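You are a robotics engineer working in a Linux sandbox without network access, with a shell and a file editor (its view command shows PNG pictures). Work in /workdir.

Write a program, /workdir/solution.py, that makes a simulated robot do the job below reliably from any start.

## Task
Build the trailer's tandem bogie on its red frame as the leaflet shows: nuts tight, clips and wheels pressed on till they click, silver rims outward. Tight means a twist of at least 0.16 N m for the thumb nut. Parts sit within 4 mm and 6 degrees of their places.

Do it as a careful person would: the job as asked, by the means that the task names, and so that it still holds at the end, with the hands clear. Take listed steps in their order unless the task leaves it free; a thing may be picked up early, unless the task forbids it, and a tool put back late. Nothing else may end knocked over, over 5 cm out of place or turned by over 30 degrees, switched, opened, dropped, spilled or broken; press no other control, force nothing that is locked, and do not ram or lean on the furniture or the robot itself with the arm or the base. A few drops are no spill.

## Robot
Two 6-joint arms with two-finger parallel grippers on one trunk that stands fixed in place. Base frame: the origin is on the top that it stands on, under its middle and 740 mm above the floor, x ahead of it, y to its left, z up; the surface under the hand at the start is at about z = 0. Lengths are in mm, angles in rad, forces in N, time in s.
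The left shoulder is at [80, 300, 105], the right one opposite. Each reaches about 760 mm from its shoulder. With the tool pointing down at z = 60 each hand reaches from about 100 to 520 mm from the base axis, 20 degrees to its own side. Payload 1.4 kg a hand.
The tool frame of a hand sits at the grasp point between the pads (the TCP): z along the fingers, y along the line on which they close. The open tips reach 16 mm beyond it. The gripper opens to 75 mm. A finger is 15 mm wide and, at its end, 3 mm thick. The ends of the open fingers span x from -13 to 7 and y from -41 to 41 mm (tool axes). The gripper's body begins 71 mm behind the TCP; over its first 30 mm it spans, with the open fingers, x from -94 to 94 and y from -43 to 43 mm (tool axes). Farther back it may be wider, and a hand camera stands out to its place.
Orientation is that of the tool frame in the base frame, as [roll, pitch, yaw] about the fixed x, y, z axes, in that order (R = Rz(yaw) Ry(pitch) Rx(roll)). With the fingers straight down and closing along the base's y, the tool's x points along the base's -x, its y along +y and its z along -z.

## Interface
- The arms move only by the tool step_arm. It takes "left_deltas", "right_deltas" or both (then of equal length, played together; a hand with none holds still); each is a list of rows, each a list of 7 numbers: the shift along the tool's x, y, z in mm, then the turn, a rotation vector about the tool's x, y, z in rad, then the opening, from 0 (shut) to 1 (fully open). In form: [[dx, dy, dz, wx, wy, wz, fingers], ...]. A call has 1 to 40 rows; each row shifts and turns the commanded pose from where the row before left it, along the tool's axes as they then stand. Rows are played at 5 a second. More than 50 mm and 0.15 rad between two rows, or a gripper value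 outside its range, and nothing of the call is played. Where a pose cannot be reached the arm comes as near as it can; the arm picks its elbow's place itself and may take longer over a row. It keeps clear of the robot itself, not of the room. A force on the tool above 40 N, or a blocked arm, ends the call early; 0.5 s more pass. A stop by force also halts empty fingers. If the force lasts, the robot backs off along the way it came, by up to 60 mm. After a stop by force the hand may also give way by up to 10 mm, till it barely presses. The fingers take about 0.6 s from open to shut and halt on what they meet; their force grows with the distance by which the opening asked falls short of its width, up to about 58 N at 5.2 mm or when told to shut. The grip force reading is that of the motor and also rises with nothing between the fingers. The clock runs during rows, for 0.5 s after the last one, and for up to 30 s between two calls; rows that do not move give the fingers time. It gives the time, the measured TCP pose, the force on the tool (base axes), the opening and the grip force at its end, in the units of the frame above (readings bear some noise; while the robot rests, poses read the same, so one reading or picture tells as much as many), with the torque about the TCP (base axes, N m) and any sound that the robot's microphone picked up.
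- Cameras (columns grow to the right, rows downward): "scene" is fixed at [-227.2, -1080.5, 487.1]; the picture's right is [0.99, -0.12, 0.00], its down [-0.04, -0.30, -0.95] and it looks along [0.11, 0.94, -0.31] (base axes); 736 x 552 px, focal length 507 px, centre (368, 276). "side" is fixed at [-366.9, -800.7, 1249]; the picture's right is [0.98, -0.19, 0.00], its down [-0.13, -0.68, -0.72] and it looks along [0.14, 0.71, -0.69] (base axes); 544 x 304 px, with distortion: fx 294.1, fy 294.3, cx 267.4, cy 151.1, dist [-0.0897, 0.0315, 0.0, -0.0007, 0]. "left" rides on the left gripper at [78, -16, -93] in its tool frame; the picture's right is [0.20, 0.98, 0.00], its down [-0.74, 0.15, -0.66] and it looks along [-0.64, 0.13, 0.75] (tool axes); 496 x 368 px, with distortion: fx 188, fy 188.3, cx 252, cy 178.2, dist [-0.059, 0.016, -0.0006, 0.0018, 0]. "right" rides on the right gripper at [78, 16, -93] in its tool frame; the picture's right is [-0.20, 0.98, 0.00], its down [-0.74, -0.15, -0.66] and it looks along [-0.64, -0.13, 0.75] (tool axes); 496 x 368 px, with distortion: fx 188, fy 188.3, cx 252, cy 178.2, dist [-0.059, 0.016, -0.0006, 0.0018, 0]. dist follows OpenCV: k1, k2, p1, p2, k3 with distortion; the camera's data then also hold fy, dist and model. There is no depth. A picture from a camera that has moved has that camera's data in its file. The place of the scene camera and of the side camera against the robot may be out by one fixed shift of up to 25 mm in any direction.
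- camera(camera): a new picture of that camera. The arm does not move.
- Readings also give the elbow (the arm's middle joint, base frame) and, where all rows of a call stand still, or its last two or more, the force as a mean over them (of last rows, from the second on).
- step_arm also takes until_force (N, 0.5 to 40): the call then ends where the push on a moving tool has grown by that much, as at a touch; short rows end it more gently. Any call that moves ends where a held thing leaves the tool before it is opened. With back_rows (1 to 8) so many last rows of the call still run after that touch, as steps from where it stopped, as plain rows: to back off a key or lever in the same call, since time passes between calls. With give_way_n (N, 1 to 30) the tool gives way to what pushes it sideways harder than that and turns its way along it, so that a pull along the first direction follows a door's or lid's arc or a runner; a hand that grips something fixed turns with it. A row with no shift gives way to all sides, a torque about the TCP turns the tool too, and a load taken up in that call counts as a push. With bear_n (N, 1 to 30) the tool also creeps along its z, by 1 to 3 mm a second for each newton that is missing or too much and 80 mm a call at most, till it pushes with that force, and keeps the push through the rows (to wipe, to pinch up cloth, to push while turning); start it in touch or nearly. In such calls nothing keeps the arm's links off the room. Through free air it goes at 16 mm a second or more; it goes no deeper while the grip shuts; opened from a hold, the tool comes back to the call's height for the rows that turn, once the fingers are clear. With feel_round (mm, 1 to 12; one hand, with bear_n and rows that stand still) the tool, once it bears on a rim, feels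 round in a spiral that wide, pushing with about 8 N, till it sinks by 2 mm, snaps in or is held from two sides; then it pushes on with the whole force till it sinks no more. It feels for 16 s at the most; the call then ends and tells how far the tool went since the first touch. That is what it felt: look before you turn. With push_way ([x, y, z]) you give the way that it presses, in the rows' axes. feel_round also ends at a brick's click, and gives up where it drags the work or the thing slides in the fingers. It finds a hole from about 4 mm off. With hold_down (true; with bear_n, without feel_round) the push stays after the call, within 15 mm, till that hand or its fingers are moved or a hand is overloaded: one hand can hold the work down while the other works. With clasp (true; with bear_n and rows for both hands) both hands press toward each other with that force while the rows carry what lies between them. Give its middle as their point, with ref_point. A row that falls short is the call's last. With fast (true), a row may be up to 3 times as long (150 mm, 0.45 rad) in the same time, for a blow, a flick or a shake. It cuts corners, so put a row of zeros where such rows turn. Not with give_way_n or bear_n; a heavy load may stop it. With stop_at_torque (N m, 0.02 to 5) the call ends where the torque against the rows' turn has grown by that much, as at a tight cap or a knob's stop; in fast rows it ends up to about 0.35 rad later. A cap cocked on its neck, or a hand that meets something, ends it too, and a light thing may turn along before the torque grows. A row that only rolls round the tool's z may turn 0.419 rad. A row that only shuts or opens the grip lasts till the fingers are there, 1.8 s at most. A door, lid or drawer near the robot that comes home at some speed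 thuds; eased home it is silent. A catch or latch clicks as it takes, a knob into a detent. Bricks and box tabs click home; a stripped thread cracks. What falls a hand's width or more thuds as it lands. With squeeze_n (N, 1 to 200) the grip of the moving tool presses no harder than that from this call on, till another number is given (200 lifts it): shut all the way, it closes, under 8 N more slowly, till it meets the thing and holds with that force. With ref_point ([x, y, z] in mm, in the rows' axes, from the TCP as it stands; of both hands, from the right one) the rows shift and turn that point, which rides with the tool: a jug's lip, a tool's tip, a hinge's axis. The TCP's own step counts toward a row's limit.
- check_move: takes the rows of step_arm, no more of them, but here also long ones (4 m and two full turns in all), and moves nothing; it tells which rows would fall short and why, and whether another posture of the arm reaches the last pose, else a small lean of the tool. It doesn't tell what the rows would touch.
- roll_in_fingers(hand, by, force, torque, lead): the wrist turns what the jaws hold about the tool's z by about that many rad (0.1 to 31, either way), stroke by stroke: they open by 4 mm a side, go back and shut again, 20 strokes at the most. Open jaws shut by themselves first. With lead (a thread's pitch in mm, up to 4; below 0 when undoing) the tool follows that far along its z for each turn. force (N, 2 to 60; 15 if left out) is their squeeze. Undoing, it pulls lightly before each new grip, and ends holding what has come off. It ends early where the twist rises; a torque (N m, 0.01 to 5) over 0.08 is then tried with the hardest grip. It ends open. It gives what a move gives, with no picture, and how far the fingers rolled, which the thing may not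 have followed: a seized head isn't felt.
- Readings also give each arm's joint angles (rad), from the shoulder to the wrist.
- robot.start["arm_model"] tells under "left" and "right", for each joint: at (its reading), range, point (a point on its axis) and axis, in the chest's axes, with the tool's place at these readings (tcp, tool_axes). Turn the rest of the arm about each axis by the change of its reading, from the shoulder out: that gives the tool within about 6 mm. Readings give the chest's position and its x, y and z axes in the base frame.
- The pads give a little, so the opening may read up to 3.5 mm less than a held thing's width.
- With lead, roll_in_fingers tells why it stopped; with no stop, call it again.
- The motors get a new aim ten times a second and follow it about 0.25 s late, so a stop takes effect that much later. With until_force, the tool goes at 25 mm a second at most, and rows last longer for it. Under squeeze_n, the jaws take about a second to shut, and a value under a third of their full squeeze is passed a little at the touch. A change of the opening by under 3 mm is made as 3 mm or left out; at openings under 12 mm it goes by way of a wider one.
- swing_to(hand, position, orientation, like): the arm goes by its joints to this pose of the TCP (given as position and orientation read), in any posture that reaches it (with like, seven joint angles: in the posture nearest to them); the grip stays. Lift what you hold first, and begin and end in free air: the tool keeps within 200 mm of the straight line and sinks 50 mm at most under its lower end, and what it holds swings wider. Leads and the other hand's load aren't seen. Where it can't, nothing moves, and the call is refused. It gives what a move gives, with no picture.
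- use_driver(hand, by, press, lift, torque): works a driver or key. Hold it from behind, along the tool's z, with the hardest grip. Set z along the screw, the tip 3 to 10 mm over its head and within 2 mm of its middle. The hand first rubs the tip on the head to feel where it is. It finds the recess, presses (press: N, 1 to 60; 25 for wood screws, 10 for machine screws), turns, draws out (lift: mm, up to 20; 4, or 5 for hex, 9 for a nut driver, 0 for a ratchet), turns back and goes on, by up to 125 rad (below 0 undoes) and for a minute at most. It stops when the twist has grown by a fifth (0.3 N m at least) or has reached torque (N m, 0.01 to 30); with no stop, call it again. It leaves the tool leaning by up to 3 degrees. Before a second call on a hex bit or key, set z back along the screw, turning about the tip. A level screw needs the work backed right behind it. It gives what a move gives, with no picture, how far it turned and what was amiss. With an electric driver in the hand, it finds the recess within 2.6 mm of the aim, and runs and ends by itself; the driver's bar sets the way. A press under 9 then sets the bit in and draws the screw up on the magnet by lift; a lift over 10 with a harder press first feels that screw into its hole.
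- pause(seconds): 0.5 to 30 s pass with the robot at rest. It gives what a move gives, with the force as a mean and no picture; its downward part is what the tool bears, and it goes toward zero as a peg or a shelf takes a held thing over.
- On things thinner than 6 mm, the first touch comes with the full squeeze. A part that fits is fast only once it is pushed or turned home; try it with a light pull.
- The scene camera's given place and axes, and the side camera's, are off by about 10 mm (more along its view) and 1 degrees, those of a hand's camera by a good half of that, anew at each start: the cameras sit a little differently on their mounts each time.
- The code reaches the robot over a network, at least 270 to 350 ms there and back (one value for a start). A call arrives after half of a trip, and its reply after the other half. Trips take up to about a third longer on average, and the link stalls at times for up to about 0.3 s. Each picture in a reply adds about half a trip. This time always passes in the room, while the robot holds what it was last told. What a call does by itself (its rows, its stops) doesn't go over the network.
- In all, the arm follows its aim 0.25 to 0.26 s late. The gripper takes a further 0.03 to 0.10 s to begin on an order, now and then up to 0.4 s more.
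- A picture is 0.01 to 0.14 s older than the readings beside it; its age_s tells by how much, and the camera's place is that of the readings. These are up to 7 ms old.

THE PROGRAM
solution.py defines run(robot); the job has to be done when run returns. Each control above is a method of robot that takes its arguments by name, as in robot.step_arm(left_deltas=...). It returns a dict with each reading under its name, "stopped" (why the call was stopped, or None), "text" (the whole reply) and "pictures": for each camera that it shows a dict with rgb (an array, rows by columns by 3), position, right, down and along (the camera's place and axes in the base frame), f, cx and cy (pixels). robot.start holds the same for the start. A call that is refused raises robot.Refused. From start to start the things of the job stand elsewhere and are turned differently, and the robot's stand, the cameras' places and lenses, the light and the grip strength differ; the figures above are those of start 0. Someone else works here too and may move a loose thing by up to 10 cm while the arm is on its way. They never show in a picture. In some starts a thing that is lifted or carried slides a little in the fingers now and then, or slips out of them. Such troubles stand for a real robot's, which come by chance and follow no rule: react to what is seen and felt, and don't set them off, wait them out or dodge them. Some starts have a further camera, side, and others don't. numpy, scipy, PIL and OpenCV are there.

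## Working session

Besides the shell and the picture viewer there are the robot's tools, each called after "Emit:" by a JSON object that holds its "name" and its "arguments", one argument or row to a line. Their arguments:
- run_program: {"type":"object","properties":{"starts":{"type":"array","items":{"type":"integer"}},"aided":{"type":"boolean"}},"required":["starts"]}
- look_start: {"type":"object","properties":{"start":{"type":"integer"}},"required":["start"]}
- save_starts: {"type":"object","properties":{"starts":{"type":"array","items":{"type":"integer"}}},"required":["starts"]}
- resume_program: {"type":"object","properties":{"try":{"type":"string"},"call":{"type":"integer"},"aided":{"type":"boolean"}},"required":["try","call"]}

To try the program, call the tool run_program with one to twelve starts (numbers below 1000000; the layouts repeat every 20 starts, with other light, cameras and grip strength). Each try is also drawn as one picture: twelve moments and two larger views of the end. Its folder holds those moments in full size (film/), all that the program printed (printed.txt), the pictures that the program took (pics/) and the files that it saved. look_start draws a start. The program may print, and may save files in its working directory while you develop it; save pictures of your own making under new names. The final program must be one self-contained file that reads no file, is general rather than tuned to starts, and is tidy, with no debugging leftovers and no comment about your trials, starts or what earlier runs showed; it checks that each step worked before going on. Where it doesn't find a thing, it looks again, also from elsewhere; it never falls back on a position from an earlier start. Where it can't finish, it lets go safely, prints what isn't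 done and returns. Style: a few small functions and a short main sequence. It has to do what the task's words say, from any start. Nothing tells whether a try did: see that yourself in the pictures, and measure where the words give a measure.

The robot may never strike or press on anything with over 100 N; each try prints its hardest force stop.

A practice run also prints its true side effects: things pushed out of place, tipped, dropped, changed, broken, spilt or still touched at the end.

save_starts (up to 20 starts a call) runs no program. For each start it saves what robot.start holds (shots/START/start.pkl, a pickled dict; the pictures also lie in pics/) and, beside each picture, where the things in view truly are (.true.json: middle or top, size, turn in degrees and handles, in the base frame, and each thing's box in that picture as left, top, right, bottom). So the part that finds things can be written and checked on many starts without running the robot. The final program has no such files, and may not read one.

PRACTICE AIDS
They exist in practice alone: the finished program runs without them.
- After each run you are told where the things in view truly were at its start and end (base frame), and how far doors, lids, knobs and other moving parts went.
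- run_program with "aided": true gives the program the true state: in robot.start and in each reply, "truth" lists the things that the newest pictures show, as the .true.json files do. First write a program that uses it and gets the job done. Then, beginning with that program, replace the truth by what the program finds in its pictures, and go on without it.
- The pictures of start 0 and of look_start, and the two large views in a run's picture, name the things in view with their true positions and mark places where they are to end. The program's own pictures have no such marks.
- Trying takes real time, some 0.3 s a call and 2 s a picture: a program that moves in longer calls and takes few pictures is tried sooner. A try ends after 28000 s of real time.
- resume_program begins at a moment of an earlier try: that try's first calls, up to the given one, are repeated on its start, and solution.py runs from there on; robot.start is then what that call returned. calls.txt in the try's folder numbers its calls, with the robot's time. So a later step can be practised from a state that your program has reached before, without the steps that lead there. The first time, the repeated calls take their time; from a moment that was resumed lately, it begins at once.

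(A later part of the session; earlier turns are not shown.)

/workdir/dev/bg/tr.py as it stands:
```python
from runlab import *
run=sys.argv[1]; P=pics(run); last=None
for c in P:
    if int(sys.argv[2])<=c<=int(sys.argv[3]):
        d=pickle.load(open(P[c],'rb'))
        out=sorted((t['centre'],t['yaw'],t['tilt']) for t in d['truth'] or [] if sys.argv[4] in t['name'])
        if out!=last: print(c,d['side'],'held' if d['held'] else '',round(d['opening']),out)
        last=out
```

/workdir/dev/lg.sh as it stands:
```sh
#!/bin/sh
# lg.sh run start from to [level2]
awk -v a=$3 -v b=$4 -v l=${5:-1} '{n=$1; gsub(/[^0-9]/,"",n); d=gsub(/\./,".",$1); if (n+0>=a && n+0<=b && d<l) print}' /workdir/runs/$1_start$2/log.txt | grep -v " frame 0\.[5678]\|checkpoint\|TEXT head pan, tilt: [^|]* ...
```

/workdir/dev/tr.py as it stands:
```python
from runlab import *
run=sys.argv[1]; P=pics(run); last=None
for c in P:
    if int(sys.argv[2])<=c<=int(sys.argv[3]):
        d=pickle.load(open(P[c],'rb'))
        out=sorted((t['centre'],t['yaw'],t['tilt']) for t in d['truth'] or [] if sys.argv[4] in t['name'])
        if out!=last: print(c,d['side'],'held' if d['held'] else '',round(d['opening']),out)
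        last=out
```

```bash
cd /workdir/dev; W=170 ./lg.sh 047 59 690 1330 | grep -v " route\|choose\|stroke \|hover\|\] press \|cheapest\|SEATED" | cut -c1-135 | awk '/led in/{printf "%s %s %s %s; ",$1,$5,$6,$7; next}{print}' | head -50; python tr.py 047_start59 690 1330 "axle" | sed 's/, *([^)]*, [67]\.0\], [^)]*)//g' | cut -c1-190 | head -30
```

```text
[690] inspect axle right (361.6,-196.4,16.9 yaw 123 z [0.84, 0.54, 0.0]) 0.72 [0.5 0.1 1.4]
[698] gripped -0.6 9.4 [-0.5 0. -0.6]
[704] load 0.48 [-0.7 -0.7 -1.1] [0.1 0.9 0.1] 9.4
[714] 1 0 10.9; [727] 1 2.2 11.1; [739] 1 -2.2 11.3; [746] load 0.54 [-0.4 -0.3 0.8] [0.1 -0.2 -0.2] 9.4
[752] 1 0 10.4; [765] 1 4.4 10.5; [779] 1 -4.4 9.1; [792] 1 2j 11.6; [807] 1 (-0-2j) 10.3; [813] load 0.6 [-0.3 -0.2 0.6] [0. -0.3 -0.1] 9.4
[820] 1 0 10.0; [834] 1 (3+2j) 11.1; [849] 1 (3-2j) 10.3; [861] 1 (-3+2j) 10.8; [873] 1 (-3-2j) 10.3; [891] 1 6.6 8.7; [907] 1 -6.6 8.4; [912] TROUBLE the axle doesn't go on
[914] drop inf 12.9 (170.0,10.0,16.0 yaw 20 z [0.34, -0.94, 0.0]) 0
[916] load 0.63 [-0.3 -0. 0.8] [0.3 0.6 -0.4] 9.4
[932] inspect axle right (138.0,-176.9,17.5 yaw -153 z [-0.46, 0.89, 0.01]) 0.64 [-0.1 -1.6 1.5]
[934] TROUBLE the axle has moved
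[940] inspect axle right (164.1,7.7,17.6 yaw 21 z [0.36, -0.93, -0.0]) 0.66 [-5.7 -3.2 1.6]
[950] gripped -0.9 9.4 [0.5 0. -0.3]
[954] load 0.39 [-0.2 -0.3 0.5] [-0.1 0.1 0. ] 9.4
[967] 1 0 0.6; [975] inspect axle right (168.4,-194.8,14.1 yaw -95 z [-1.0, 0.08, -0.0]) 0.22 [30.4 -17.9 -3.3]
[975] TROUBLE the axle isn't where it was
[984] searched axle [('(206.1,-197.7,16.1 yaw -95 z [-1.0, 0.09, 0.0])', np.float64(0.58))]
[988] inspect axle right (207.0,-197.4,16.2 yaw -95 z [-1.0, 0.09, 0.0]) 0.59 [0.9 0.4 0.1]
[996] gripped 0.0 13.0 [0.6 0. -0.2]
[997] TROUBLE the grip on the axle is wrong
[1001] TROUBLE the axle has moved
[1007] inspect axle right (206.2,-206.6,15.5 yaw -94 z [-1.0, 0.08, -0.0]) 0.69 [-0.8 -9.4 -1. ]
[1015] gripped -0.3 9.4 [0.5 0. -0.3]
[1023] load 0.51 [3. -0.5 -3.5] [0. 0.6 -0.4] 9.4
[1035] 0 0 12.3; [1048] 0 2.2 13.6; [1065] 0 -2.2 10.7; [1074] load 0.53 [0.1 -0.1 1.4] [0. 0.4 0.3] 9.4
[1087] 0 0 9.7; [1105] 0 4.4 11.3; [1121] 0 -4.4 9.1; [1136] 0 2j 12.0; [1151] 0 (-0-2j) 11.2; [1166] load 0.51 [-0.6 -0.2 0.3] [0. -0.3 -0.2] 9.4
[1179] 0 0 9.2; [1194] 0 (3+2j) 11.5; [1209] 0 (3-2j) 11.4; [1223] 0 (-3+2j) 11.8; [1243] 0 (-3-2j) 11.3; [1261] 0 6.6 11.0; [1275] 0 -6.6 8.7; [1284] TROUBLE the axle doesn't go on
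[1286] drop inf 12.9 (170.0,10.0,16.0 yaw 40 z [0.64, -0.77, 0.0]) 0
[1288] load 0.57 [-0.6 0. 1.5] [0.2 -0.7 -0.8] 9.4
[1302] inspect axle right (171.6,13.5,17.1 yaw -139 z [-0.65, 0.76, -0.01]) 0.65 [2.3 4.1 1.1]
[1310] gripped 0.6 9.4 [0. 0. 0.6]
[1316] load 0.42 [3. -0.1 -4. ] [-0. 1.2 -0.2] 9.4
[1321] load 0.48 [-0.4 -0.1 0.7] [0. -0.5 -0.2] 9.4
690 right  75 [([133.0, -176.0, 16.0], 117.0, 0), ([354.0, -195.0, 16.0], 33.0, 0)]
704 right held 9 [([133.0, -176.0, 16.0], 117.0, 0), ([319.0, -76.0, 77.0], 92.0, 0)]
746 right held 9 [([133.0, -176.0, 16.0], 117.0, 0), ([318.0, -78.0, 77.0], 92.0, 1)]
813 right held 9 [([133.0, -176.0, 16.0], 117.0, 0), ([317.0, -77.0, 77.0], 92.0, 1)]
916 right held 9 [([133.0, -176.0, 16.0], 117.0, 0), ([162.0, 10.0, 39.0], 111.0, 1)]
930 right  75 [([133.0, -176.0, 16.0], 117.0, 0), ([157.0, 7.0, 16.0], 111.0, 20)]
934 right  24 [([157.0, 7.0, 16.0], 111.0, 20), ([199.0, -196.0, 16.0], 175.0, 135)]
954 right held 9 [([199.0, -196.0, 16.0], 175.0, 135), ([318.0, -78.0, 76.0], 92.0, 1)]
971 right  24 [([199.0, -196.0, 16.0], 175.0, 135), ([318.0, -78.0, 57.0], 91.0, 0)]
1001 right  24 [([198.0, -205.0, 16.0], 176.0, 101), ([318.0, -78.0, 57.0], 91.0, 0)]
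1023 right held 9 [([318.0, -78.0, 57.0], 91.0, 0), ([421.0, -76.0, 78.0], 92.0, 89)]
1074 right held 9 [([318.0, -78.0, 57.0], 91.0, 0), ([422.0, -78.0, 73.0], 92.0, 90)]
1288 right held 9 [([162.0, 11.0, 38.0], -49.0, 90), ([318.0, -78.0, 57.0], 91.0, 0)]
1300 right  75 [([164.0, 12.0, 16.0], -49.0, 74), ([318.0, -78.0, 57.0], 91.0, 0)]
1316 right held 9 [([318.0, -78.0, 57.0], 91.0, 0), ([424.0, -76.0, 77.0], -88.0, 91)]
1321 right held 9 [([318.0, -78.0, 57.0], 91.0, 0), ([422.0, -72.0, 75.0], -88.0, 91)]
```

```bash
cd /workdir; wc -l src/*; cat src/h_bench.py
```

```text
   147 src/a_geometry.py
   229 src/b_shapes.py
   221 src/c_vision.py
   120 src/d_calibration.py
   202 src/e_finding.py
    81 src/f_heights.py
   204 src/g_motion.py
   164 src/h_bench.py
   289 src/i_planning.py
   570 src/j_steps.py
  2227 total
# ---------------------------------------------------------------- what is known of the table

SURVEY = np.array([[20, -20, 110, 80, -5, -10], [45, 25, 65, 75, 0, -80], [45, -15, 115, 80, 30, -110],
                   [-20, -30, 120, 65, 0, -80], [-35, -5, 95, 80, 0, -85], [-25, 5, 90, 75, -10, 65],
                   [-40, -15, 85, 80, -45, 90], [-45, 5, 105, 80, -55, 100], [-15, 15, 90, 70, -45, 90],
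                   [25, 0, 110, 55, -35, 100], [35, 20, 75, 75, -10, 100]]) * DEG
PARK = np.array([-70, -20, 112, 80, 0, 0]) * DEG


def mirrored(arm, q):
    """The right arm's joint angles as they are for this arm."""
    return q * [-arm.sign, 1, 1, 1, -arm.sign, -arm.sign]


def retire(arm):
    """Parks an arm that is high over the table."""
    with suppress(Trouble):
        arm.follow(mirrored(arm, np.array([SURVEY[0], PARK])))


def shaken(by):
    """The survey's joint angles, changed at random by up to some degrees."""
    return SURVEY + RNG.uniform(-by, by, SURVEY.shape) * [1, 0, 0, 0, 0, 1] * DEG


def survey(arm, angles):
    """Pictures of the arm's half of the table, the first three with open fingers."""
    views = []
    for k, q in enumerate(angles):
        arm.fingers = WIDEST * (1 if k < 3 else .5 if k < 4 else 0)
        with suppress(Trouble):
            arm.follow([mirrored(arm, q)])
        views.append(arm.look())
    retire(arm)
    return views


class Bench:
    """The arms, the frame, the parts and the heights of everything else."""

    def __init__(self, robot):
        self.arms = Arm(robot, "left"), Arm(robot, "right")
        self.parts, self.shunned, self.mistaken, self.suspects = [], [], [], []
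        self.frame = self.terrain = self.busy = self.last_seen = None
        self.step, self.frame_sought, self.standard, self.margin = 0, -2, SURE, 6

    def look_over(self):
        retire(self.arms[1])
        self.take_in([view for arm in self.arms for view in survey(arm, shaken(4 * (self.step > 1)))])

    def take_in(self, views):
        """Calibrates the arms by the frame, then better by the parts as well, and finds everything."""
        for arm in self.arms:
            measure_fingers(arm, [view for view in views if view.arm is arm])
        self.frame, = calibrate(self.arms, views, [(FRAME, find_frame(views))], (doubts(20, 4), doubts(6, 1), doubts(0, 0)))
        self.take_stock(views, (AXLE, SPRING, CLIP, NUT))
        marks = self.things(*[part for part in self.parts if part.kind is WHEEL or part.quality < SURE])
        self.frame = calibrate(self.arms, views, marks, (doubts(3, 1), doubts(0, 0)))[0]
        self.take_stock(views, 2 * (WHEEL, AXLE, SPRING, CLIP, NUT, WASHER))
        self.terrain = carve(views)
        self.forget(self.things())
        open_up(self.terrain)
        cradles = [(CRADLE, lying(*wheel.pose[:2, 3], heading(wheel.pose[:, 2]))) for wheel in self.loose(WHEEL)]
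        self.terrain = np.maximum(self.terrain, stamp(cradles))
        for part in self.parts:  #D
            log("found", part.kind.name, show(part.pose), round(part.quality, 2), round(part.silver, 2))  #D

    def take_stock(self, views, kinds):
        """Finds the cradled wheels, and then the parts of some kinds."""
        self.parts = []
        for pair in find_parts(PAIR, views, self.things(), 2):
            middle = shift(CRADLE_FLOOR * Z) @ levelled(PAIR, pair.pose)
            self.parts += [Part(WHEEL, middle @ shift(z * Z), pair.quality + .1) for z in CRADLED]
            log("pair", show(pair.pose), round(pair.quality, 2))  #D
        for kind in kinds:
            self.search(kind, views)

    def forget(self, things):
        """Takes known things and their shadows out of the terrain."""
        for shape, T in things:
            shadow = widened(stamp([(shape, T)]), 20 if shape is WHEEL.shape else 14 if shape is FRAME else 7)
            self.terrain[(shadow > 0) & np.isin(self.terrain, LEVELS)] = 0

    def trim(self):
        """Gives up a little of the margin that tall things have in the terrain."""
        if self.margin:
            self.terrain = np.where(self.terrain > 40, cv2.erode(self.terrain, np.ones((5, 5))), self.terrain)
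            self.margin -= 2

    def things(self, *but):
        carried = [arm.part for arm in self.arms] + list(but)
        return [(FRAME, self.frame)] + [(part.kind.shape, part.pose) for part in self.parts if part not in carried]

    def room(self, *but):
        return Room(self.terrain, self.things(*but))

    def near(self, point, but=None):
        """The known things that may hide something near a point."""
        return [(shape, T) for shape, T in self.things(but) if length(place(T) - point) < shape.radius + 90]

    def bogie(self):
        """The frame with the parts that are known to sit on it."""
        return Assembly([(FRAME, SAME)] + [(p.kind.shape, p.kind.seats[p.seat]) for p in self.parts if p.checked])

    def unfinished(self):
        return [kind for kind in KINDS if sum(p.kind is kind and p.checked for p in self.parts) < len(kind.seats)]

    def loose(self, kind):
        return [part for part in self.parts if part.kind is kind and part.seat is None]

    def free_seats(self, kind):
        return [k for k in range(len(kind.seats)) if not any(p.kind is kind and p.seat == k for p in self.parts)]

    def seat_under(self, part):
        """The free seat that a loose part lies on, if any."""
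        near = [k for k in self.free_seats(part.kind) if length(place(self.frame @ part.kind.seats[k]) - place(part.pose)) < 20]
        return near[0] if near else None

    def search(self, kind, views, fallen=False):
        """Adds as many of the missing parts of a kind as the views show; surer ones oust doubtful ones.

        A fallen part may lie on the bogie."""
        doubtful = [part for part in self.parts if part.quality < SURE]
        wanted = len(kind.seats) - sum(part.kind is kind and part not in doubtful for part in self.parts)
        perches = [(FRAME, self.frame)] if fallen else []
        found = find_parts(kind, views, self.things(*doubtful) + self.mistaken, wanted, perches) if wanted else []
        found += self.on_free_seats(kind, views) if fallen and not self.loose(kind) else []
        for part in found:
            part.pose = turned_to(kind, part.pose, Z)
        kept = distinct(found + doubtful, [], 0)
        spare = [part for part in kept if part.kind is kind][wanted:]
        self.parts = [part for part in self.parts if part not in doubtful] + [part for part in kept if part not in spare]
        for part in self.loose(WHEEL):
            if not part.silver:
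                turn_silver_up(part, views, self.near(place(part.pose), part))

    def on_free_seats(self, kind, views):
        """The parts that lie where one of their kind is still missing from the bogie."""
        found = []
        for T in self.frame @ kind.seats[self.free_seats(kind)]:
            seeing = views_of(place(T), views, [], 6)
            found += [study(Part(kind, T), seeing, self.near(place(T)))] if len(seeing) > 1 else []
            found = [part for part in found if part.quality > SURE and part.pose[2, 3] > T[2, 3] - 8]
        return found

    def nearest_arm(self, point):
        return min(self.arms, key=lambda arm: length(place(arm.base) - point))

    def use(self, arm):
        """Parks the other arm."""
        if self.busy not in (None, arm):
            room = self.room()
            self.busy.rise(room)
            self.busy.follow(self.busy.route(room, mirrored(self.busy, PARK)))
        self.busy = arm

    def put(self, part, seat, fast):
        part.seat, part.pose, part.tries, part.fast = seat, self.frame @ part.kind.seats[seat], 0, fast

    def move_frame(self, T):
        self.frame = T
        for part in self.parts:
            if part.seat is not None:
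                part.pose = T @ part.kind.seats[part.seat]
```

```bash
cd /workdir; cat src/g_motion.py
```

```text
# ---------------------------------------------------------------- moving

STIFFNESS = np.array([80, 80, 80, 10, 10, 10]) * 1000
PLAY = np.array([.25, .72, .6, .5, .47, .36]) * DEG
PARKED = np.array([[60, -300, 0], [40, -230, 360]])
POLE = (0 * Z, np.array([-84, 0, 400]), 43), (0 * Z, 42 * Z, 78)
HAND_CORNERS = np.array([(x, y * s, z) for x, y, z in ((-77, 44, -68), (-2, 51, -76), (0, 43, 0), (-44, 0, -172))
                         for s in (-1, 1)])
RISES = np.array([0, 2, 6, 12, 20, 30, 45, 60, 80, 100, 125])


def subdivided(path):
    """The joint angles along a path, near enough to one another for a row each."""
    out = [path[:1]]
    for a, b in zip(path, path[1:]):
        poses = forward(np.linspace(a, b, 9))
        steps = 8 * untwist(inv(poses[:-1]) @ poses[1:])
        rows = max(length(steps[:, :3]).max() / 35, length(steps[:, 3:]).max() / .14, abs(b - a).max() / .14)
        out.append(np.linspace(a, b, int(rows) + 2)[1:])
    return np.concatenate(out)


class Arm(Mechanism):
    """One arm of the robot. Friction leaves each joint behind its aim, so the aim leads by the joint's play."""

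    def __init__(self, robot, side):
        super().__init__(side)
        self.robot, self.fingers, self.sounds, self.play = robot, WIDEST, "", PLAY
        self.part = self.held = self.taken = self.grasp = self.popped = None
        self.note(robot.start)
        self.aim = self.read

    @property
    def pose(self):
        return self.tool(self.q)

    def note(self, reply):
        self.read, self.q = self.read_joints(reply)
        self.opening, self.force, self.torque = (reply[f"{self.side}_{key}"] for key in ("opening", "force", "wrist_torque"))
        self.listen(reply)

    def listen(self, reply):
        """Gathers the sounds; a pop that isn't from pulling at a clip is noted with the hand's place."""
        heard = str(reply.get("heard", ""))
        self.sounds += heard
        if "pop" in heard and not (self.part and self.part.kind is CLIP):
            self.popped = place(self.pose)

    def command(self, aims, **options):
        """Takes the motors' aim through these joint angles."""
        aims = np.clip(aims, LOWER + .015, UPPER - .015)
        poses = forward(subdivided(np.array([self.aim, *aims])))
        rows = np.c_[untwist(inv(poses[:-1]) @ poses[1:]), np.full(len(poses) - 1, self.fingers / WIDEST)]
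        for k in range(0, len(rows), 40):
            try:
                reply = self.robot.step_arm(**{self.side + "_deltas": rows[k:k + 40].tolist()}, **options)
            except self.robot.Refused as refusal:
                raise Trouble(refusal)
            self.note(reply)
            if reply["stopped"] or "out of reach" in reply["text"] or "now the measured" in reply["text"]:
                self.aim_here(reply)
                raise Trouble(reply["stopped"] or "the arm fell short")
        self.aim = aims[-1]

    def aim_here(self, reply):
        """After a stop the motors' aim isn't known, so it is set to where the arm stands."""
        self.aim = self.read
        position, orientation, like = (reply[f"{self.side}_{key}"] for key in ("position", "orientation", "joint angles"))
        with suppress(self.robot.Refused):
            self.note(self.robot.swing_to(hand=self.side, position=position, orientation=orientation, like=like))
        log("resync", difference(forward(self.read), forward(self.aim))[:3], leeway(self.read) / DEG)  #D

    def follow(self, path, **options):
        """Takes the joints through these angles, and learns their play from those that end on the move."""
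        lead, aims = self.aim - self.read, []
        for before, q in zip([self.q, *path], path):
            way = np.sign(q - before)
            sag = lead - lead.clip(-1.3 * self.play, 1.3 * self.play)
            moving = sag + way * np.maximum(way * (lead - sag), .75 * self.play)
            lead = np.where(abs(q - before) > .07 * DEG, moving, sag + .7 * (lead - sag))
            aims.append(q + self.read - self.q + lead)
        raw = self.aim, self.read  #D
        self.command(aims, **options)
        log("raw", self.side, len(path), *[(v / DEG).round(3).tolist() for v in (*raw, self.aim, self.read, path[-1] - self.q)], level=5)  #D
        play = (way * (self.aim - self.read)).clip(0, 3 * PLAY)
        self.play = self.play + .08 * (play - self.play) * (way * (self.q - before) > .6 * DEG)
        log("play", self.side, (self.play / DEG).round(2).tolist(), np.where(way * (self.q - before) > .6 * DEG, way * (self.aim - self.read) / DEG, np.nan).round(2).tolist(), way, level=4)  #D

    def relax(self):
        """Stops pressing."""
        self.command(np.linspace(self.aim, self.read, 4)[1:])

    def grip(self, opening, squeeze=200):
        self.fingers = min(opening, WIDEST)
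        self.command([self.aim], squeeze_n=squeeze)

    def look(self):
        reply = self.robot.camera(camera=self.side)
        self.listen(reply)
        keep_picture(self, reply)  #D
        return View(self, reply["pictures"][self.side], self.q, self.opening)

    def solved(self, T):
        q = self.joints(T)
        if (leeway(q) < 0).any():
            raise Trouble("a pose is out of reach")
        return q

    def settle(self, T, within=.8, tries=6):
        """Corrects till the pads are where a tool pose puts them."""
        misses = [np.zeros(3)] * 2
        for _ in range(tries):
            miss = difference(self.pose @ shift(PAD), T @ shift(PAD))
            misses.append(miss[:3])
            if length(miss[:3]) < within and length(miss[3:]) < within * DEG:
                break
            gaps = misses[-3:] @ unit(miss[:3])
            if gaps.min() > max(8, .7 * gaps[0]):
                raise Trouble("the hand is held up")
            self.follow([self.solved(T)])
        log("settle", _, miss[:3], miss[3:] / DEG, level=2)  #D

    def creep(self, T, way, step):
        """Goes straight along a direction to a tool pose, by small steps till it stalls; returns what is left."""
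        left, limit = [np.inf] * 3 + [(place(T) - place(self.pose)) @ way], min(way @ self.force, 0) - 17
        while left[-1] > .7 and left[-1] < left[-4] - 1 and way @ self.force > limit:
            self.follow([self.solved(shift(-way * max(left[-1] - step, 0)) @ T)])
            left.append((place(T) - place(self.pose)) @ way)
            log("creep", round(left[-1], 1), difference(self.pose, T)[:3] + way * left[-1], self.force, level=3)  #D
        return left[-1]

    def draws(self, T, way, far):
        """Draws the hand gently back from a tool pose, along a way; returns whether it came, or is caught."""
        return any(self.creep(shift(way * (far + more)) @ T, way, 3 + more) <= 3 + more for more in (0, 5))

    def press(self, force, point):
        """Pushes with a point of the tool by a force that grows, stays a while and goes again."""
        rates = place((self.tool(self.q + np.eye(6) * 1e-4) - self.pose) @ shift(point)) * 1e4
        self.command(self.read + np.outer([.2, .4, .55, .7, .8, .9, 1, 1, 1, 1, .7, .4, .15, 0], rates @ force / STIFFNESS))

    def folding(self, q):
        """The cost of the hand's coming near its own arm, the parked one or the camera's pole, or over its shoulder."""
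        poses = [self.base @ T for T in chain(q + self.errors[:6])]
        points = apply(poses[-1], np.r_[HAND_CORNERS, [place(self.mount) - 21 * Z]])
        shoulder, elbow = place(poses[1])[..., None, :], place(poses[2])[..., None, :]
        rods = [(shoulder, elbow, 66), (shoulder * [1, 1, 0], shoulder - 35 * Z, 87), (*PARKED * [1, self.sign, 1], 90), *POLE]
        gap = np.min([to_segment(points, a, b) - radius for a, b, radius in rods], 0).min(-1)
        tucked = ramp(q[..., 2], 120 * DEG, 126 * DEG) * ramp(q[..., 3], 72 * DEG, 79 * DEG)
        outward = place(inv(poses[0]) @ poses[4])[..., 0]
        return ((12 - gap).clip(0) / 4) ** 2 + 8 * tucked + (130 - outward).clip(0)

    def strain(self, tools, rise=30):
        """What it costs to take these tool poses and to rise from them; infinite out of reach."""
        q = self.joints(tools)
        margin = np.minimum(leeway(q), leeway(self.joints(shift(rise * Z) @ tools)))
        cost = 4 * ramp(margin, 18 * DEG, 3 * DEG) ** 2 + 6 * (1 + tools[..., 2, 2]) + self.folding(q)
        return np.where(margin > 3 * DEG, cost + 4 * ramp(-self.sign * tools[..., 1, 3], 60, 260), np.inf)

    def extent(self):
        """Points on the hand and on what it holds, in the tool frame."""
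        load = [apply(self.held, self.part.kind.shape.skin(150)[0])] if self.part else []
        return np.concatenate([finger_points(max(self.opening, self.fingers))[::2], BODY_POINTS, *load]).astype(np.float32)

    def riser(self, room, T):
        """The joint angles straight up from a tool pose, till the hand is clear or the arm reaches no higher."""
        needed = 20 - above(room.berth, apply(T, self.extent())).min()
        q = self.joints(shift(RISES[:np.searchsorted(RISES, needed) + 1, None] * Z) @ T)
        return q[np.cumprod(leeway(q) > 2 * DEG) > 0]

    def route_costs(self, room, corners):
        """What it costs to go from corner to corner by the joints: for the length, and for coming near to things."""
        q = np.concatenate([np.linspace(corners[:, k], corners[:, k + 1], n, axis=1) for k, n in enumerate((9, 26, 9))], 1)
        points = apply(self.tool(q).astype(np.float32), self.extent())
        near, wide, berth = ((24 - above(heights, points).min(-1)).clip(0, 60) for heights in (room.near, room.wide, room.berth))
        risk = (near ** 2 + wide ** 2) / 20 + berth / 2 + 3 * self.folding(q)
        strides = length(np.diff(points[:, :, ::20], axis=1)).max(-1)
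        return ((risk[:, 1:] + risk[:, :-1]) * strides).sum(1) / 400 + abs(np.diff(corners, axis=1)).sum((1, 2)) / 2

    def route(self, room, end):
        """A way by the joints, bent as far as the room asks."""
        corners = np.linspace(self.q, end, 7)[[0, 1, 5, 6]]
        upward = -abs(RNG.standard_normal((48, 2, 6))) * [0, 1, 1, 1, 0, 0]
        for bends in (upward, *RNG.standard_normal((4, 48, 2, 6)) * [[[[.6]]], [[[.4]]], [[[.3]]], [[[.2]]]]):
            tries = corners + np.pad(bends * np.linspace(0, .5, 48)[:, None, None], ((0, 0), (1, 1), (0, 0)))
            tries[:, 1:3] = tries[:, 1:3].clip(LOWER + .06, UPPER - .06)
            corners = tries[self.route_costs(room, tries).argmin()]
        log("route", round(self.route_costs(room, corners[None])[0], 1), level=2)  #D
        return corners[1:]

    def rise(self, room):
        path = self.riser(room, self.pose)[1:]
        if len(path):
            self.follow(path)

    def travel(self, room, T, opening=None):
        """Goes straight up, over everything, and straight down to a tool pose."""
        self.solved(T)
        self.rise(room)
        self.fingers = self.fingers if opening is None else min(opening, WIDEST)
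        down = np.r_[[self.joints(T)], self.riser(room, T)[1:]][::-1]
        self.follow([*self.route(room, down[0]), down[0], *down])
        log("arrived", round(length(place(self.pose) - place(T))), level=2)  #D
        if length(place(self.pose) - place(T)) > 28:
            raise Trouble("the hand is held up")
```

```bash
cd /workdir; sed -n 1,300p src/j_steps.py
```

```text
# ---------------------------------------------------------------- looking, picking, mounting

def look_round(bench, arm, point, radius, sides):
    """Pictures of a place from about these sides."""
    bench.use(arm)
    views = []
    for side in sides:
        tool = viewpoint(bench, arm, point, radius, unit(Z + side), views)
        with shunning(bench, arm, tool):
            arm.travel(bench.room(), tool, None if arm.part else WIDEST)
        views.append(arm.look())
    return views


@contextmanager
def shunning(bench, arm, tool):
    """Keeps the arm away, from now on, from a pose at which a step goes wrong."""
    try:
        yield
    except Trouble:
        bench.shunned.append((arm, tool))
        raise


def lose(bench, part):
    """Gives up what was known of a part's place."""
    bench.parts.remove(part)
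    bench.last_seen = place(part.pose) * [1, 1, 0] if part.quality >= SURE else None
    for arm in bench.arms:
        arm.part = None if arm.part is part else arm.part
    raise Trouble(f"the {part.kind.name} isn't where it was")


def dismiss(bench, part):
    """Takes what looked like a part for something else."""
    bench.mistaken.append((WASHER.shape, part.pose))
    lose(bench, part)


def search(bench, kind):
    """Looks for a missing part: round where it was last seen, or else over the whole table."""
    point, bench.last_seen = bench.last_seen, None
    if point is not None:
        views = look_round(bench, bench.nearest_arm(point), point, 140, (.5 * Y, -.5 * Y, -.5 * X, .5 * X))
    else:
        views, bench.standard = [], max(bench.standard - .025, .42)
        for arm in bench.arms:
            bench.use(arm)
            for q in mirrored(arm, shaken(4)):
                with suppress(Trouble):
                    arm.travel(bench.room(), arm.tool(q), 0)
                views.append(arm.look())
    bench.search(kind, views, True)
    bench.forget([(kind.shape, part.pose) for part in bench.loose(kind)])
    log("searched", kind.name, [(show(part.pose), round(part.quality, 2)) for part in bench.loose(kind)])  #D
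    if point is None and not bench.loose(kind):
        bench.mistaken = []


def inspect(bench, arm, part):
    """Takes a part's pose from close by."""
    kind, point = part.kind, place(part.pose)
    side = unit(part.pose[:3, 2 if kind is WHEEL else 0] * [1, 1, 0] + .01 * Y) * (1.3 if kind is WHEEL else .8)
    inward = np.cross(Z, side) * np.sign(np.cross(side, Z) @ point)
    sides = (side, -side, inward) if kind.shape.radius < 20 else (side, -side)
    views, screens = look_round(bench, arm, point, kind.shape.radius, sides), bench.near(point, part)
    found = Part(kind, *presence(kind.shape, part.pose, views, screens, doubts((2, 2, .3), (.2, .2, 3))))
    if kind is not WHEEL or found.quality < .45:
        studied = study(part, views, screens)
        found = found if kind is WHEEL and found.quality > studied.quality - .1 else studied
    log("inspect", kind.name, arm.side, show(found.pose), round(found.quality, 2), place(found.pose) - point)  #D
    at_seat = bench.seat_under(found) is not None
    as_expected = part.quality >= SURE and length(place(found.pose) - point) < 8
    least = .3 if as_expected else .42 if at_seat or kind is WHEEL else bench.standard
    if not distinct([found], [] if at_seat else bench.things(part), least):
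        dismiss(bench, part)
    part.pose = turned_to(kind, found.pose, part.pose[:3, 2])
    if kind is WHEEL:
        turn_silver_up(part, views, screens)
        if part.silver < .4:
            turn_silver_up(part, look_round(bench, arm, point, 90, (3 * side, -3 * side)), screens)
    part.quality = max(part.quality, found.quality)
    part.seen_by.append(arm)


def pick(bench, arm, part, tool, grasp):
    """Grips a loose part."""
    kind, grip, screens = part.kind, inv(part.pose) @ tool, bench.near(place(part.pose), part)
    hover = shift(max(apply(part.pose, kind.shape.corners)[:, 2].max() + 28 - tool[2, 3], 25) * Z) @ tool
    arm.travel(bench.room(), hover, grasp.width + CLEARANCE)
    arm.settle(hover, 2)
    for view in views_of(place(part.pose), [arm.look()], screens, 1):
        doubt = doubts((1.5, 1.5, .6), (.5, .5, .1 if kind.round and abs(part.pose[2, 2]) > .9 else 2))
        T, quality = presence(kind.shape, part.pose, [view], screens, doubt)
        log("hover", kind.name, round(quality, 2), difference(T, part.pose)[:3], difference(T, part.pose)[3:] / DEG, show(tool))  #D
        if quality > .3:
            part.pose, tool = T, T @ grip
        elif not part.tries:
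            part.tries = 1
            raise Trouble(f"the {kind.name} has moved")
    left = arm.creep(tool, -Z, 7)
    if left > kind.play[0]:
        raise Trouble("the fingers met something")
    arm.settle(shift(max(left, 0) * Z) @ tool, 1.2, 3)
    planned = inv(grip @ shift(PAD) @ turn(X, -grasp.slant) @ shift(-PAD))
    held = nudge(planned, difference(inv(arm.pose) @ part.pose, inv(grip)) * [1, 0, 1, 0, 1, 0])
    arm.grip(0)
    log("gripped", round(left, 1), arm.opening, difference(held, planned)[:3])  #D
    if not grasp.width - (9 if grasp.slant else 4) < arm.opening < grasp.width + 1.5:
        if kind is AXLE and grasp.width < arm.opening < 15:
            part.pose, part.seen_by = part.pose @ turn(Z, 30 * DEG), [arm]
        arm.grip(grasp.width + CLEARANCE)
        raise Trouble(f"the grip on the {kind.name} is wrong")
    arm.part, arm.held, arm.taken, arm.grasp = part, held, held, grasp
    part.tries, part.quality = 0, 1


def ease_off(bench, arm):
    """Draws a nut or a clip that was gripped on its seat off gently; one that holds on stays there."""
    part, seat = arm.part, bench.seat_under(arm.part)
    if part.kind in (NUT, CLIP) and seat is not None and not arm.draws(arm.pose, Z, 7):
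        let_go(bench, arm)
        bench.put(part, seat, part.kind is CLIP)
        suspect_next(bench)
        raise Trouble(f"the {part.kind.name} holds")


def fetch(bench, kind):
    """Picks up the next part of a kind; returns the arm that holds it."""
    while bench.loose(kind):
        part, arm, tool, grasp = choose_pick(bench, kind)
        if tool is None:
            part.tries += 1
            if part.tries > 2:
                dismiss(bench, part)
        elif arm in part.seen_by:
            bench.use(arm)
            part.seen_by = []
            with shunning(bench, arm, tool):
                pick(bench, arm, part, tool, grasp)
            ease_off(bench, arm)
            return arm
        inspect(bench, arm, part)
    raise Trouble(f"no {kind.name} is to be seen")


def seek_frame(bench, arm):
    """Takes the frame's pose anew, from several sides."""
    views = look_round(bench, arm, place(bench.frame), 170, (.5 * Y, -.5 * Y, -.5 * X))
    bogie, rough = bench.bogie(), find_frame(views)
    starts = [bench.frame, rough if rough[:3, 0] @ bench.frame[:3, 0] > 0 else rough @ turn(Z, np.pi)]
    starts += [climb(bogie, T, views, doubts((8, 8, 2), (2, 2, 4))) for T in starts]
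    fits = [refine([(bogie, view) for view in views], T, doubts((9, 9, .5), (.2, .2, 4)), lying(*T[:2, 3], heading(T[:, 0])),
                   (7, 5, 4, 3, 2, 2), load_of(arm)) for T in starts]
    T, share, _ = max(fits, key=lambda fit: fit[1])
    log("sought", [round(fit[1], 2) for fit in fits], difference(T, bench.frame)[:3], difference(T, bench.frame)[3:] / DEG)  #D
    if share > .35:
        bench.frame_sought = bench.step
        if length(difference(T, bench.frame) / doubts((4, 4, 20), (20, 20, 1.5))) > 1:
            bench.move_frame(lying(*T[:2, 3], heading(T[:, 0])))


def load_of(arm):
    return [(arm.part.kind.shape, arm.pose @ arm.held)] if arm.part else []


def locate_frame(bench, arm, view):
    """The frame's pose as this picture has it; where that is in doubt, the frame is sought anew."""
    sightings, doubt = [(bench.bogie(), view)], doubts((3, 3, 1.2), (.3, .3, 1.5))
    screens = load_of(arm) + [(p.kind.shape, p.pose) for p in bench.parts if not p.checked and p is not arm.part
                              and length(place(p.pose) - place(bench.frame)) < 230]
    T, share, _ = refine(sightings, bench.frame, doubt, None, (6, 4, 3, 2), screens)
    if share < .62:
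        starts = [T, *nudge(bench.frame, box((-6, 0, 6), (-6, 0, 6)) @ np.eye(6)[:2])]
        T, share = best_fit(sightings, starts, doubt, bench.frame, screens, .006)
    move = difference(T, bench.frame) * [1, 1, 0, 0, 0, 1]
    log("frame", round(share, 2), difference(T, bench.frame)[:3], difference(T, bench.frame)[3:] / DEG)  #D
    if share < .43 + .17 * ramp(length(move / doubts(1, .5)), 4, 8) and bench.step > bench.frame_sought + 1:
        seek_frame(bench, arm)
        raise Trouble("the frame may have moved")
    bench.move_frame(nudge(bench.frame, move * .7 * ramp(share, .5, .65)))
    return T if share > .4 else bench.frame


def reach_in(bench, arm, grip, opening, play=4):
    """Lowers the hand to a tool pose that is given from the frame; returns the frame's pose as the hand sees it."""
    bench.use(arm)
    over = shift(max(88 - grip[2, 3], 24) * Z)
    with shunning(bench, arm, bench.frame @ grip):
        arm.travel(bench.room(), over @ bench.frame @ grip, opening)
        frame = locate_frame(bench, arm, arm.look())
        arm.settle(over @ frame @ grip)
        if arm.creep(frame @ grip, -Z, 5) > play:
            raise Trouble("the fingers met something")
    return frame


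def make_room(bench):
    """Drags the bare frame a little way, if the wheels would have no room where it stands."""
    site = choose_site(bench)
    if site is not None:
        arm, grip = choose_hold(bench, site)
        reach_in(bench, arm, grip, 28)
        arm.grip(0)
        grip = inv(bench.frame) @ arm.pose
        left = arm.creep(site @ grip, unit(place(site @ grip) - place(arm.pose)), 8)
        arm.relax()
        T = arm.pose @ inv(grip)
        log("dragged", round(left, 1), arm.opening, arm.force, difference(T, site)[:3], difference(T, site)[3:] / DEG)  #D
        bench.move_frame(lying(*T[:2, 3], heading(T[:, 0])))
        arm.grip(28)
        seek_frame(bench, arm)


def measure_load(arm, view):
    """Takes from a picture how the part sits in the fingers; a small one's distance counts in full once it has slid."""
    shape, own, near = arm.part.kind.shape, copy(view), np.arange(-6, 7, 3)
    own.pose = arm.mount
    starts = [climb(shape, arm.held, [own], doubts((3, .2, 2), (.1, 7, .1))), *shift(box(near, [0], near)) @ arm.held]
    toll = .012 if shape is WHEEL.shape else .02
    T, share = best_fit([(shape, own)], starts, doubts((3, .3, 3), (.5, 3, .5)), arm.held, toll=toll)
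    log("load", round(share, 2), difference(T, arm.held)[:3], difference(T, arm.held)[3:] / DEG, arm.opening)  #D
    slide, sight = place(T) - place(arm.taken), unit(place(T) - place(arm.mount))
    trust = max(ramp(shape.radius, 0, 45), ramp(length(np.cross(slide, sight)), 1.5, 3))
    arm.held = shift((trust - 1) * (slide @ sight) * sight) @ T


def check_load(bench, arm, gone=False):
    """Notices when the part has left the fingers."""
    if arm.part and (gone or arm.opening < 4):
        arm.part.pose = arm.pose @ arm.held
        lose(bench, arm.part)


def let_go(bench, arm):
    part, arm.part = arm.part, None
    arm.relax()
    part.pose = arm.pose @ arm.held
    arm.grip(arm.grasp.width + CLEARANCE)
    return part


def lay_down(bench, arm):
    """Lets go just above the table, where the part comes to rest."""
    part = let_go(bench, arm)
    part.pose = levelled(part.kind, part.pose)
    arm.rise(bench.room())


def set_down(bench, arm, tool):
    """Lays the held part on the table, to be gripped anew."""
    kind, hover = arm.part.kind, shift(25 * Z) @ tool
    arm.travel(bench.room(), hover)
    check_load(bench, arm)
    measure_load(arm, arm.look())
    arm.settle(hover, 2)
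    lowest = min(bottom(kind.shape, tool @ arm.held), apply(tool, finger_points(arm.grasp.width + CLEARANCE))[:, 2].min())
    arm.creep(shift(-(lowest + 1) * Z) @ tool, -Z, 4)
    lay_down(bench, arm)


def lies_flat(part):
    return part.kind is WHEEL and abs(part.pose[2, 2]) > .75


def stand_up(bench, wheel):
    """Stands a flat wheel on its tread. It is too wide to be gripped, but wedges between the open fingers."""
    arm, tool, tipping = choose_tipping(bench, wheel)
    bench.use(arm)
    wheel.seen_by = []
    with shunning(bench, arm, tool):
        arm.travel(bench.room(), shift(35 * Z) @ tool, WIDEST)
        arm.settle(shift(35 * Z) @ tool, 1.5)
        if arm.creep(tool, -Z, 7) > 5:
            raise Trouble("the fingers met something")
        arm.settle(tool, 1.2, 3)
        arm.creep(tool @ shift(13 * X), tool[:3, 0], 3)
        arm.grip(0, 12)
        log("wedged", arm.opening)  #D
        arm.part, arm.held, arm.grasp = wheel, inv(tool @ shift(9 * X)) @ wheel.pose, Grip(WIDEST, False, 0)
        arm.taken, wheel.bound = arm.held, bench.free_seats(WHEEL)[0]
        arm.travel(bench.room(), tipping[0])
        check_load(bench, arm)
    arm.follow(arm.solved(tipping[1:]))
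    lay_down(bench, arm)


def line_up(bench, arm, goal, away):
    """Holds the part off its goal on the frame, by pictures of both; returns the tool pose for the goal."""
    tool = bench.frame @ goal @ inv(arm.held)
    for _ in range(3):
        arm.settle(shift(away) @ tool, 1.5)
        check_load(bench, arm)
        view = arm.look()
        measure_load(arm, view)
        tool, before = locate_frame(bench, arm, view) @ goal @ inv(arm.held), tool
        if length(place(tool) - place(before)) < 4:
            break
    return tool
```

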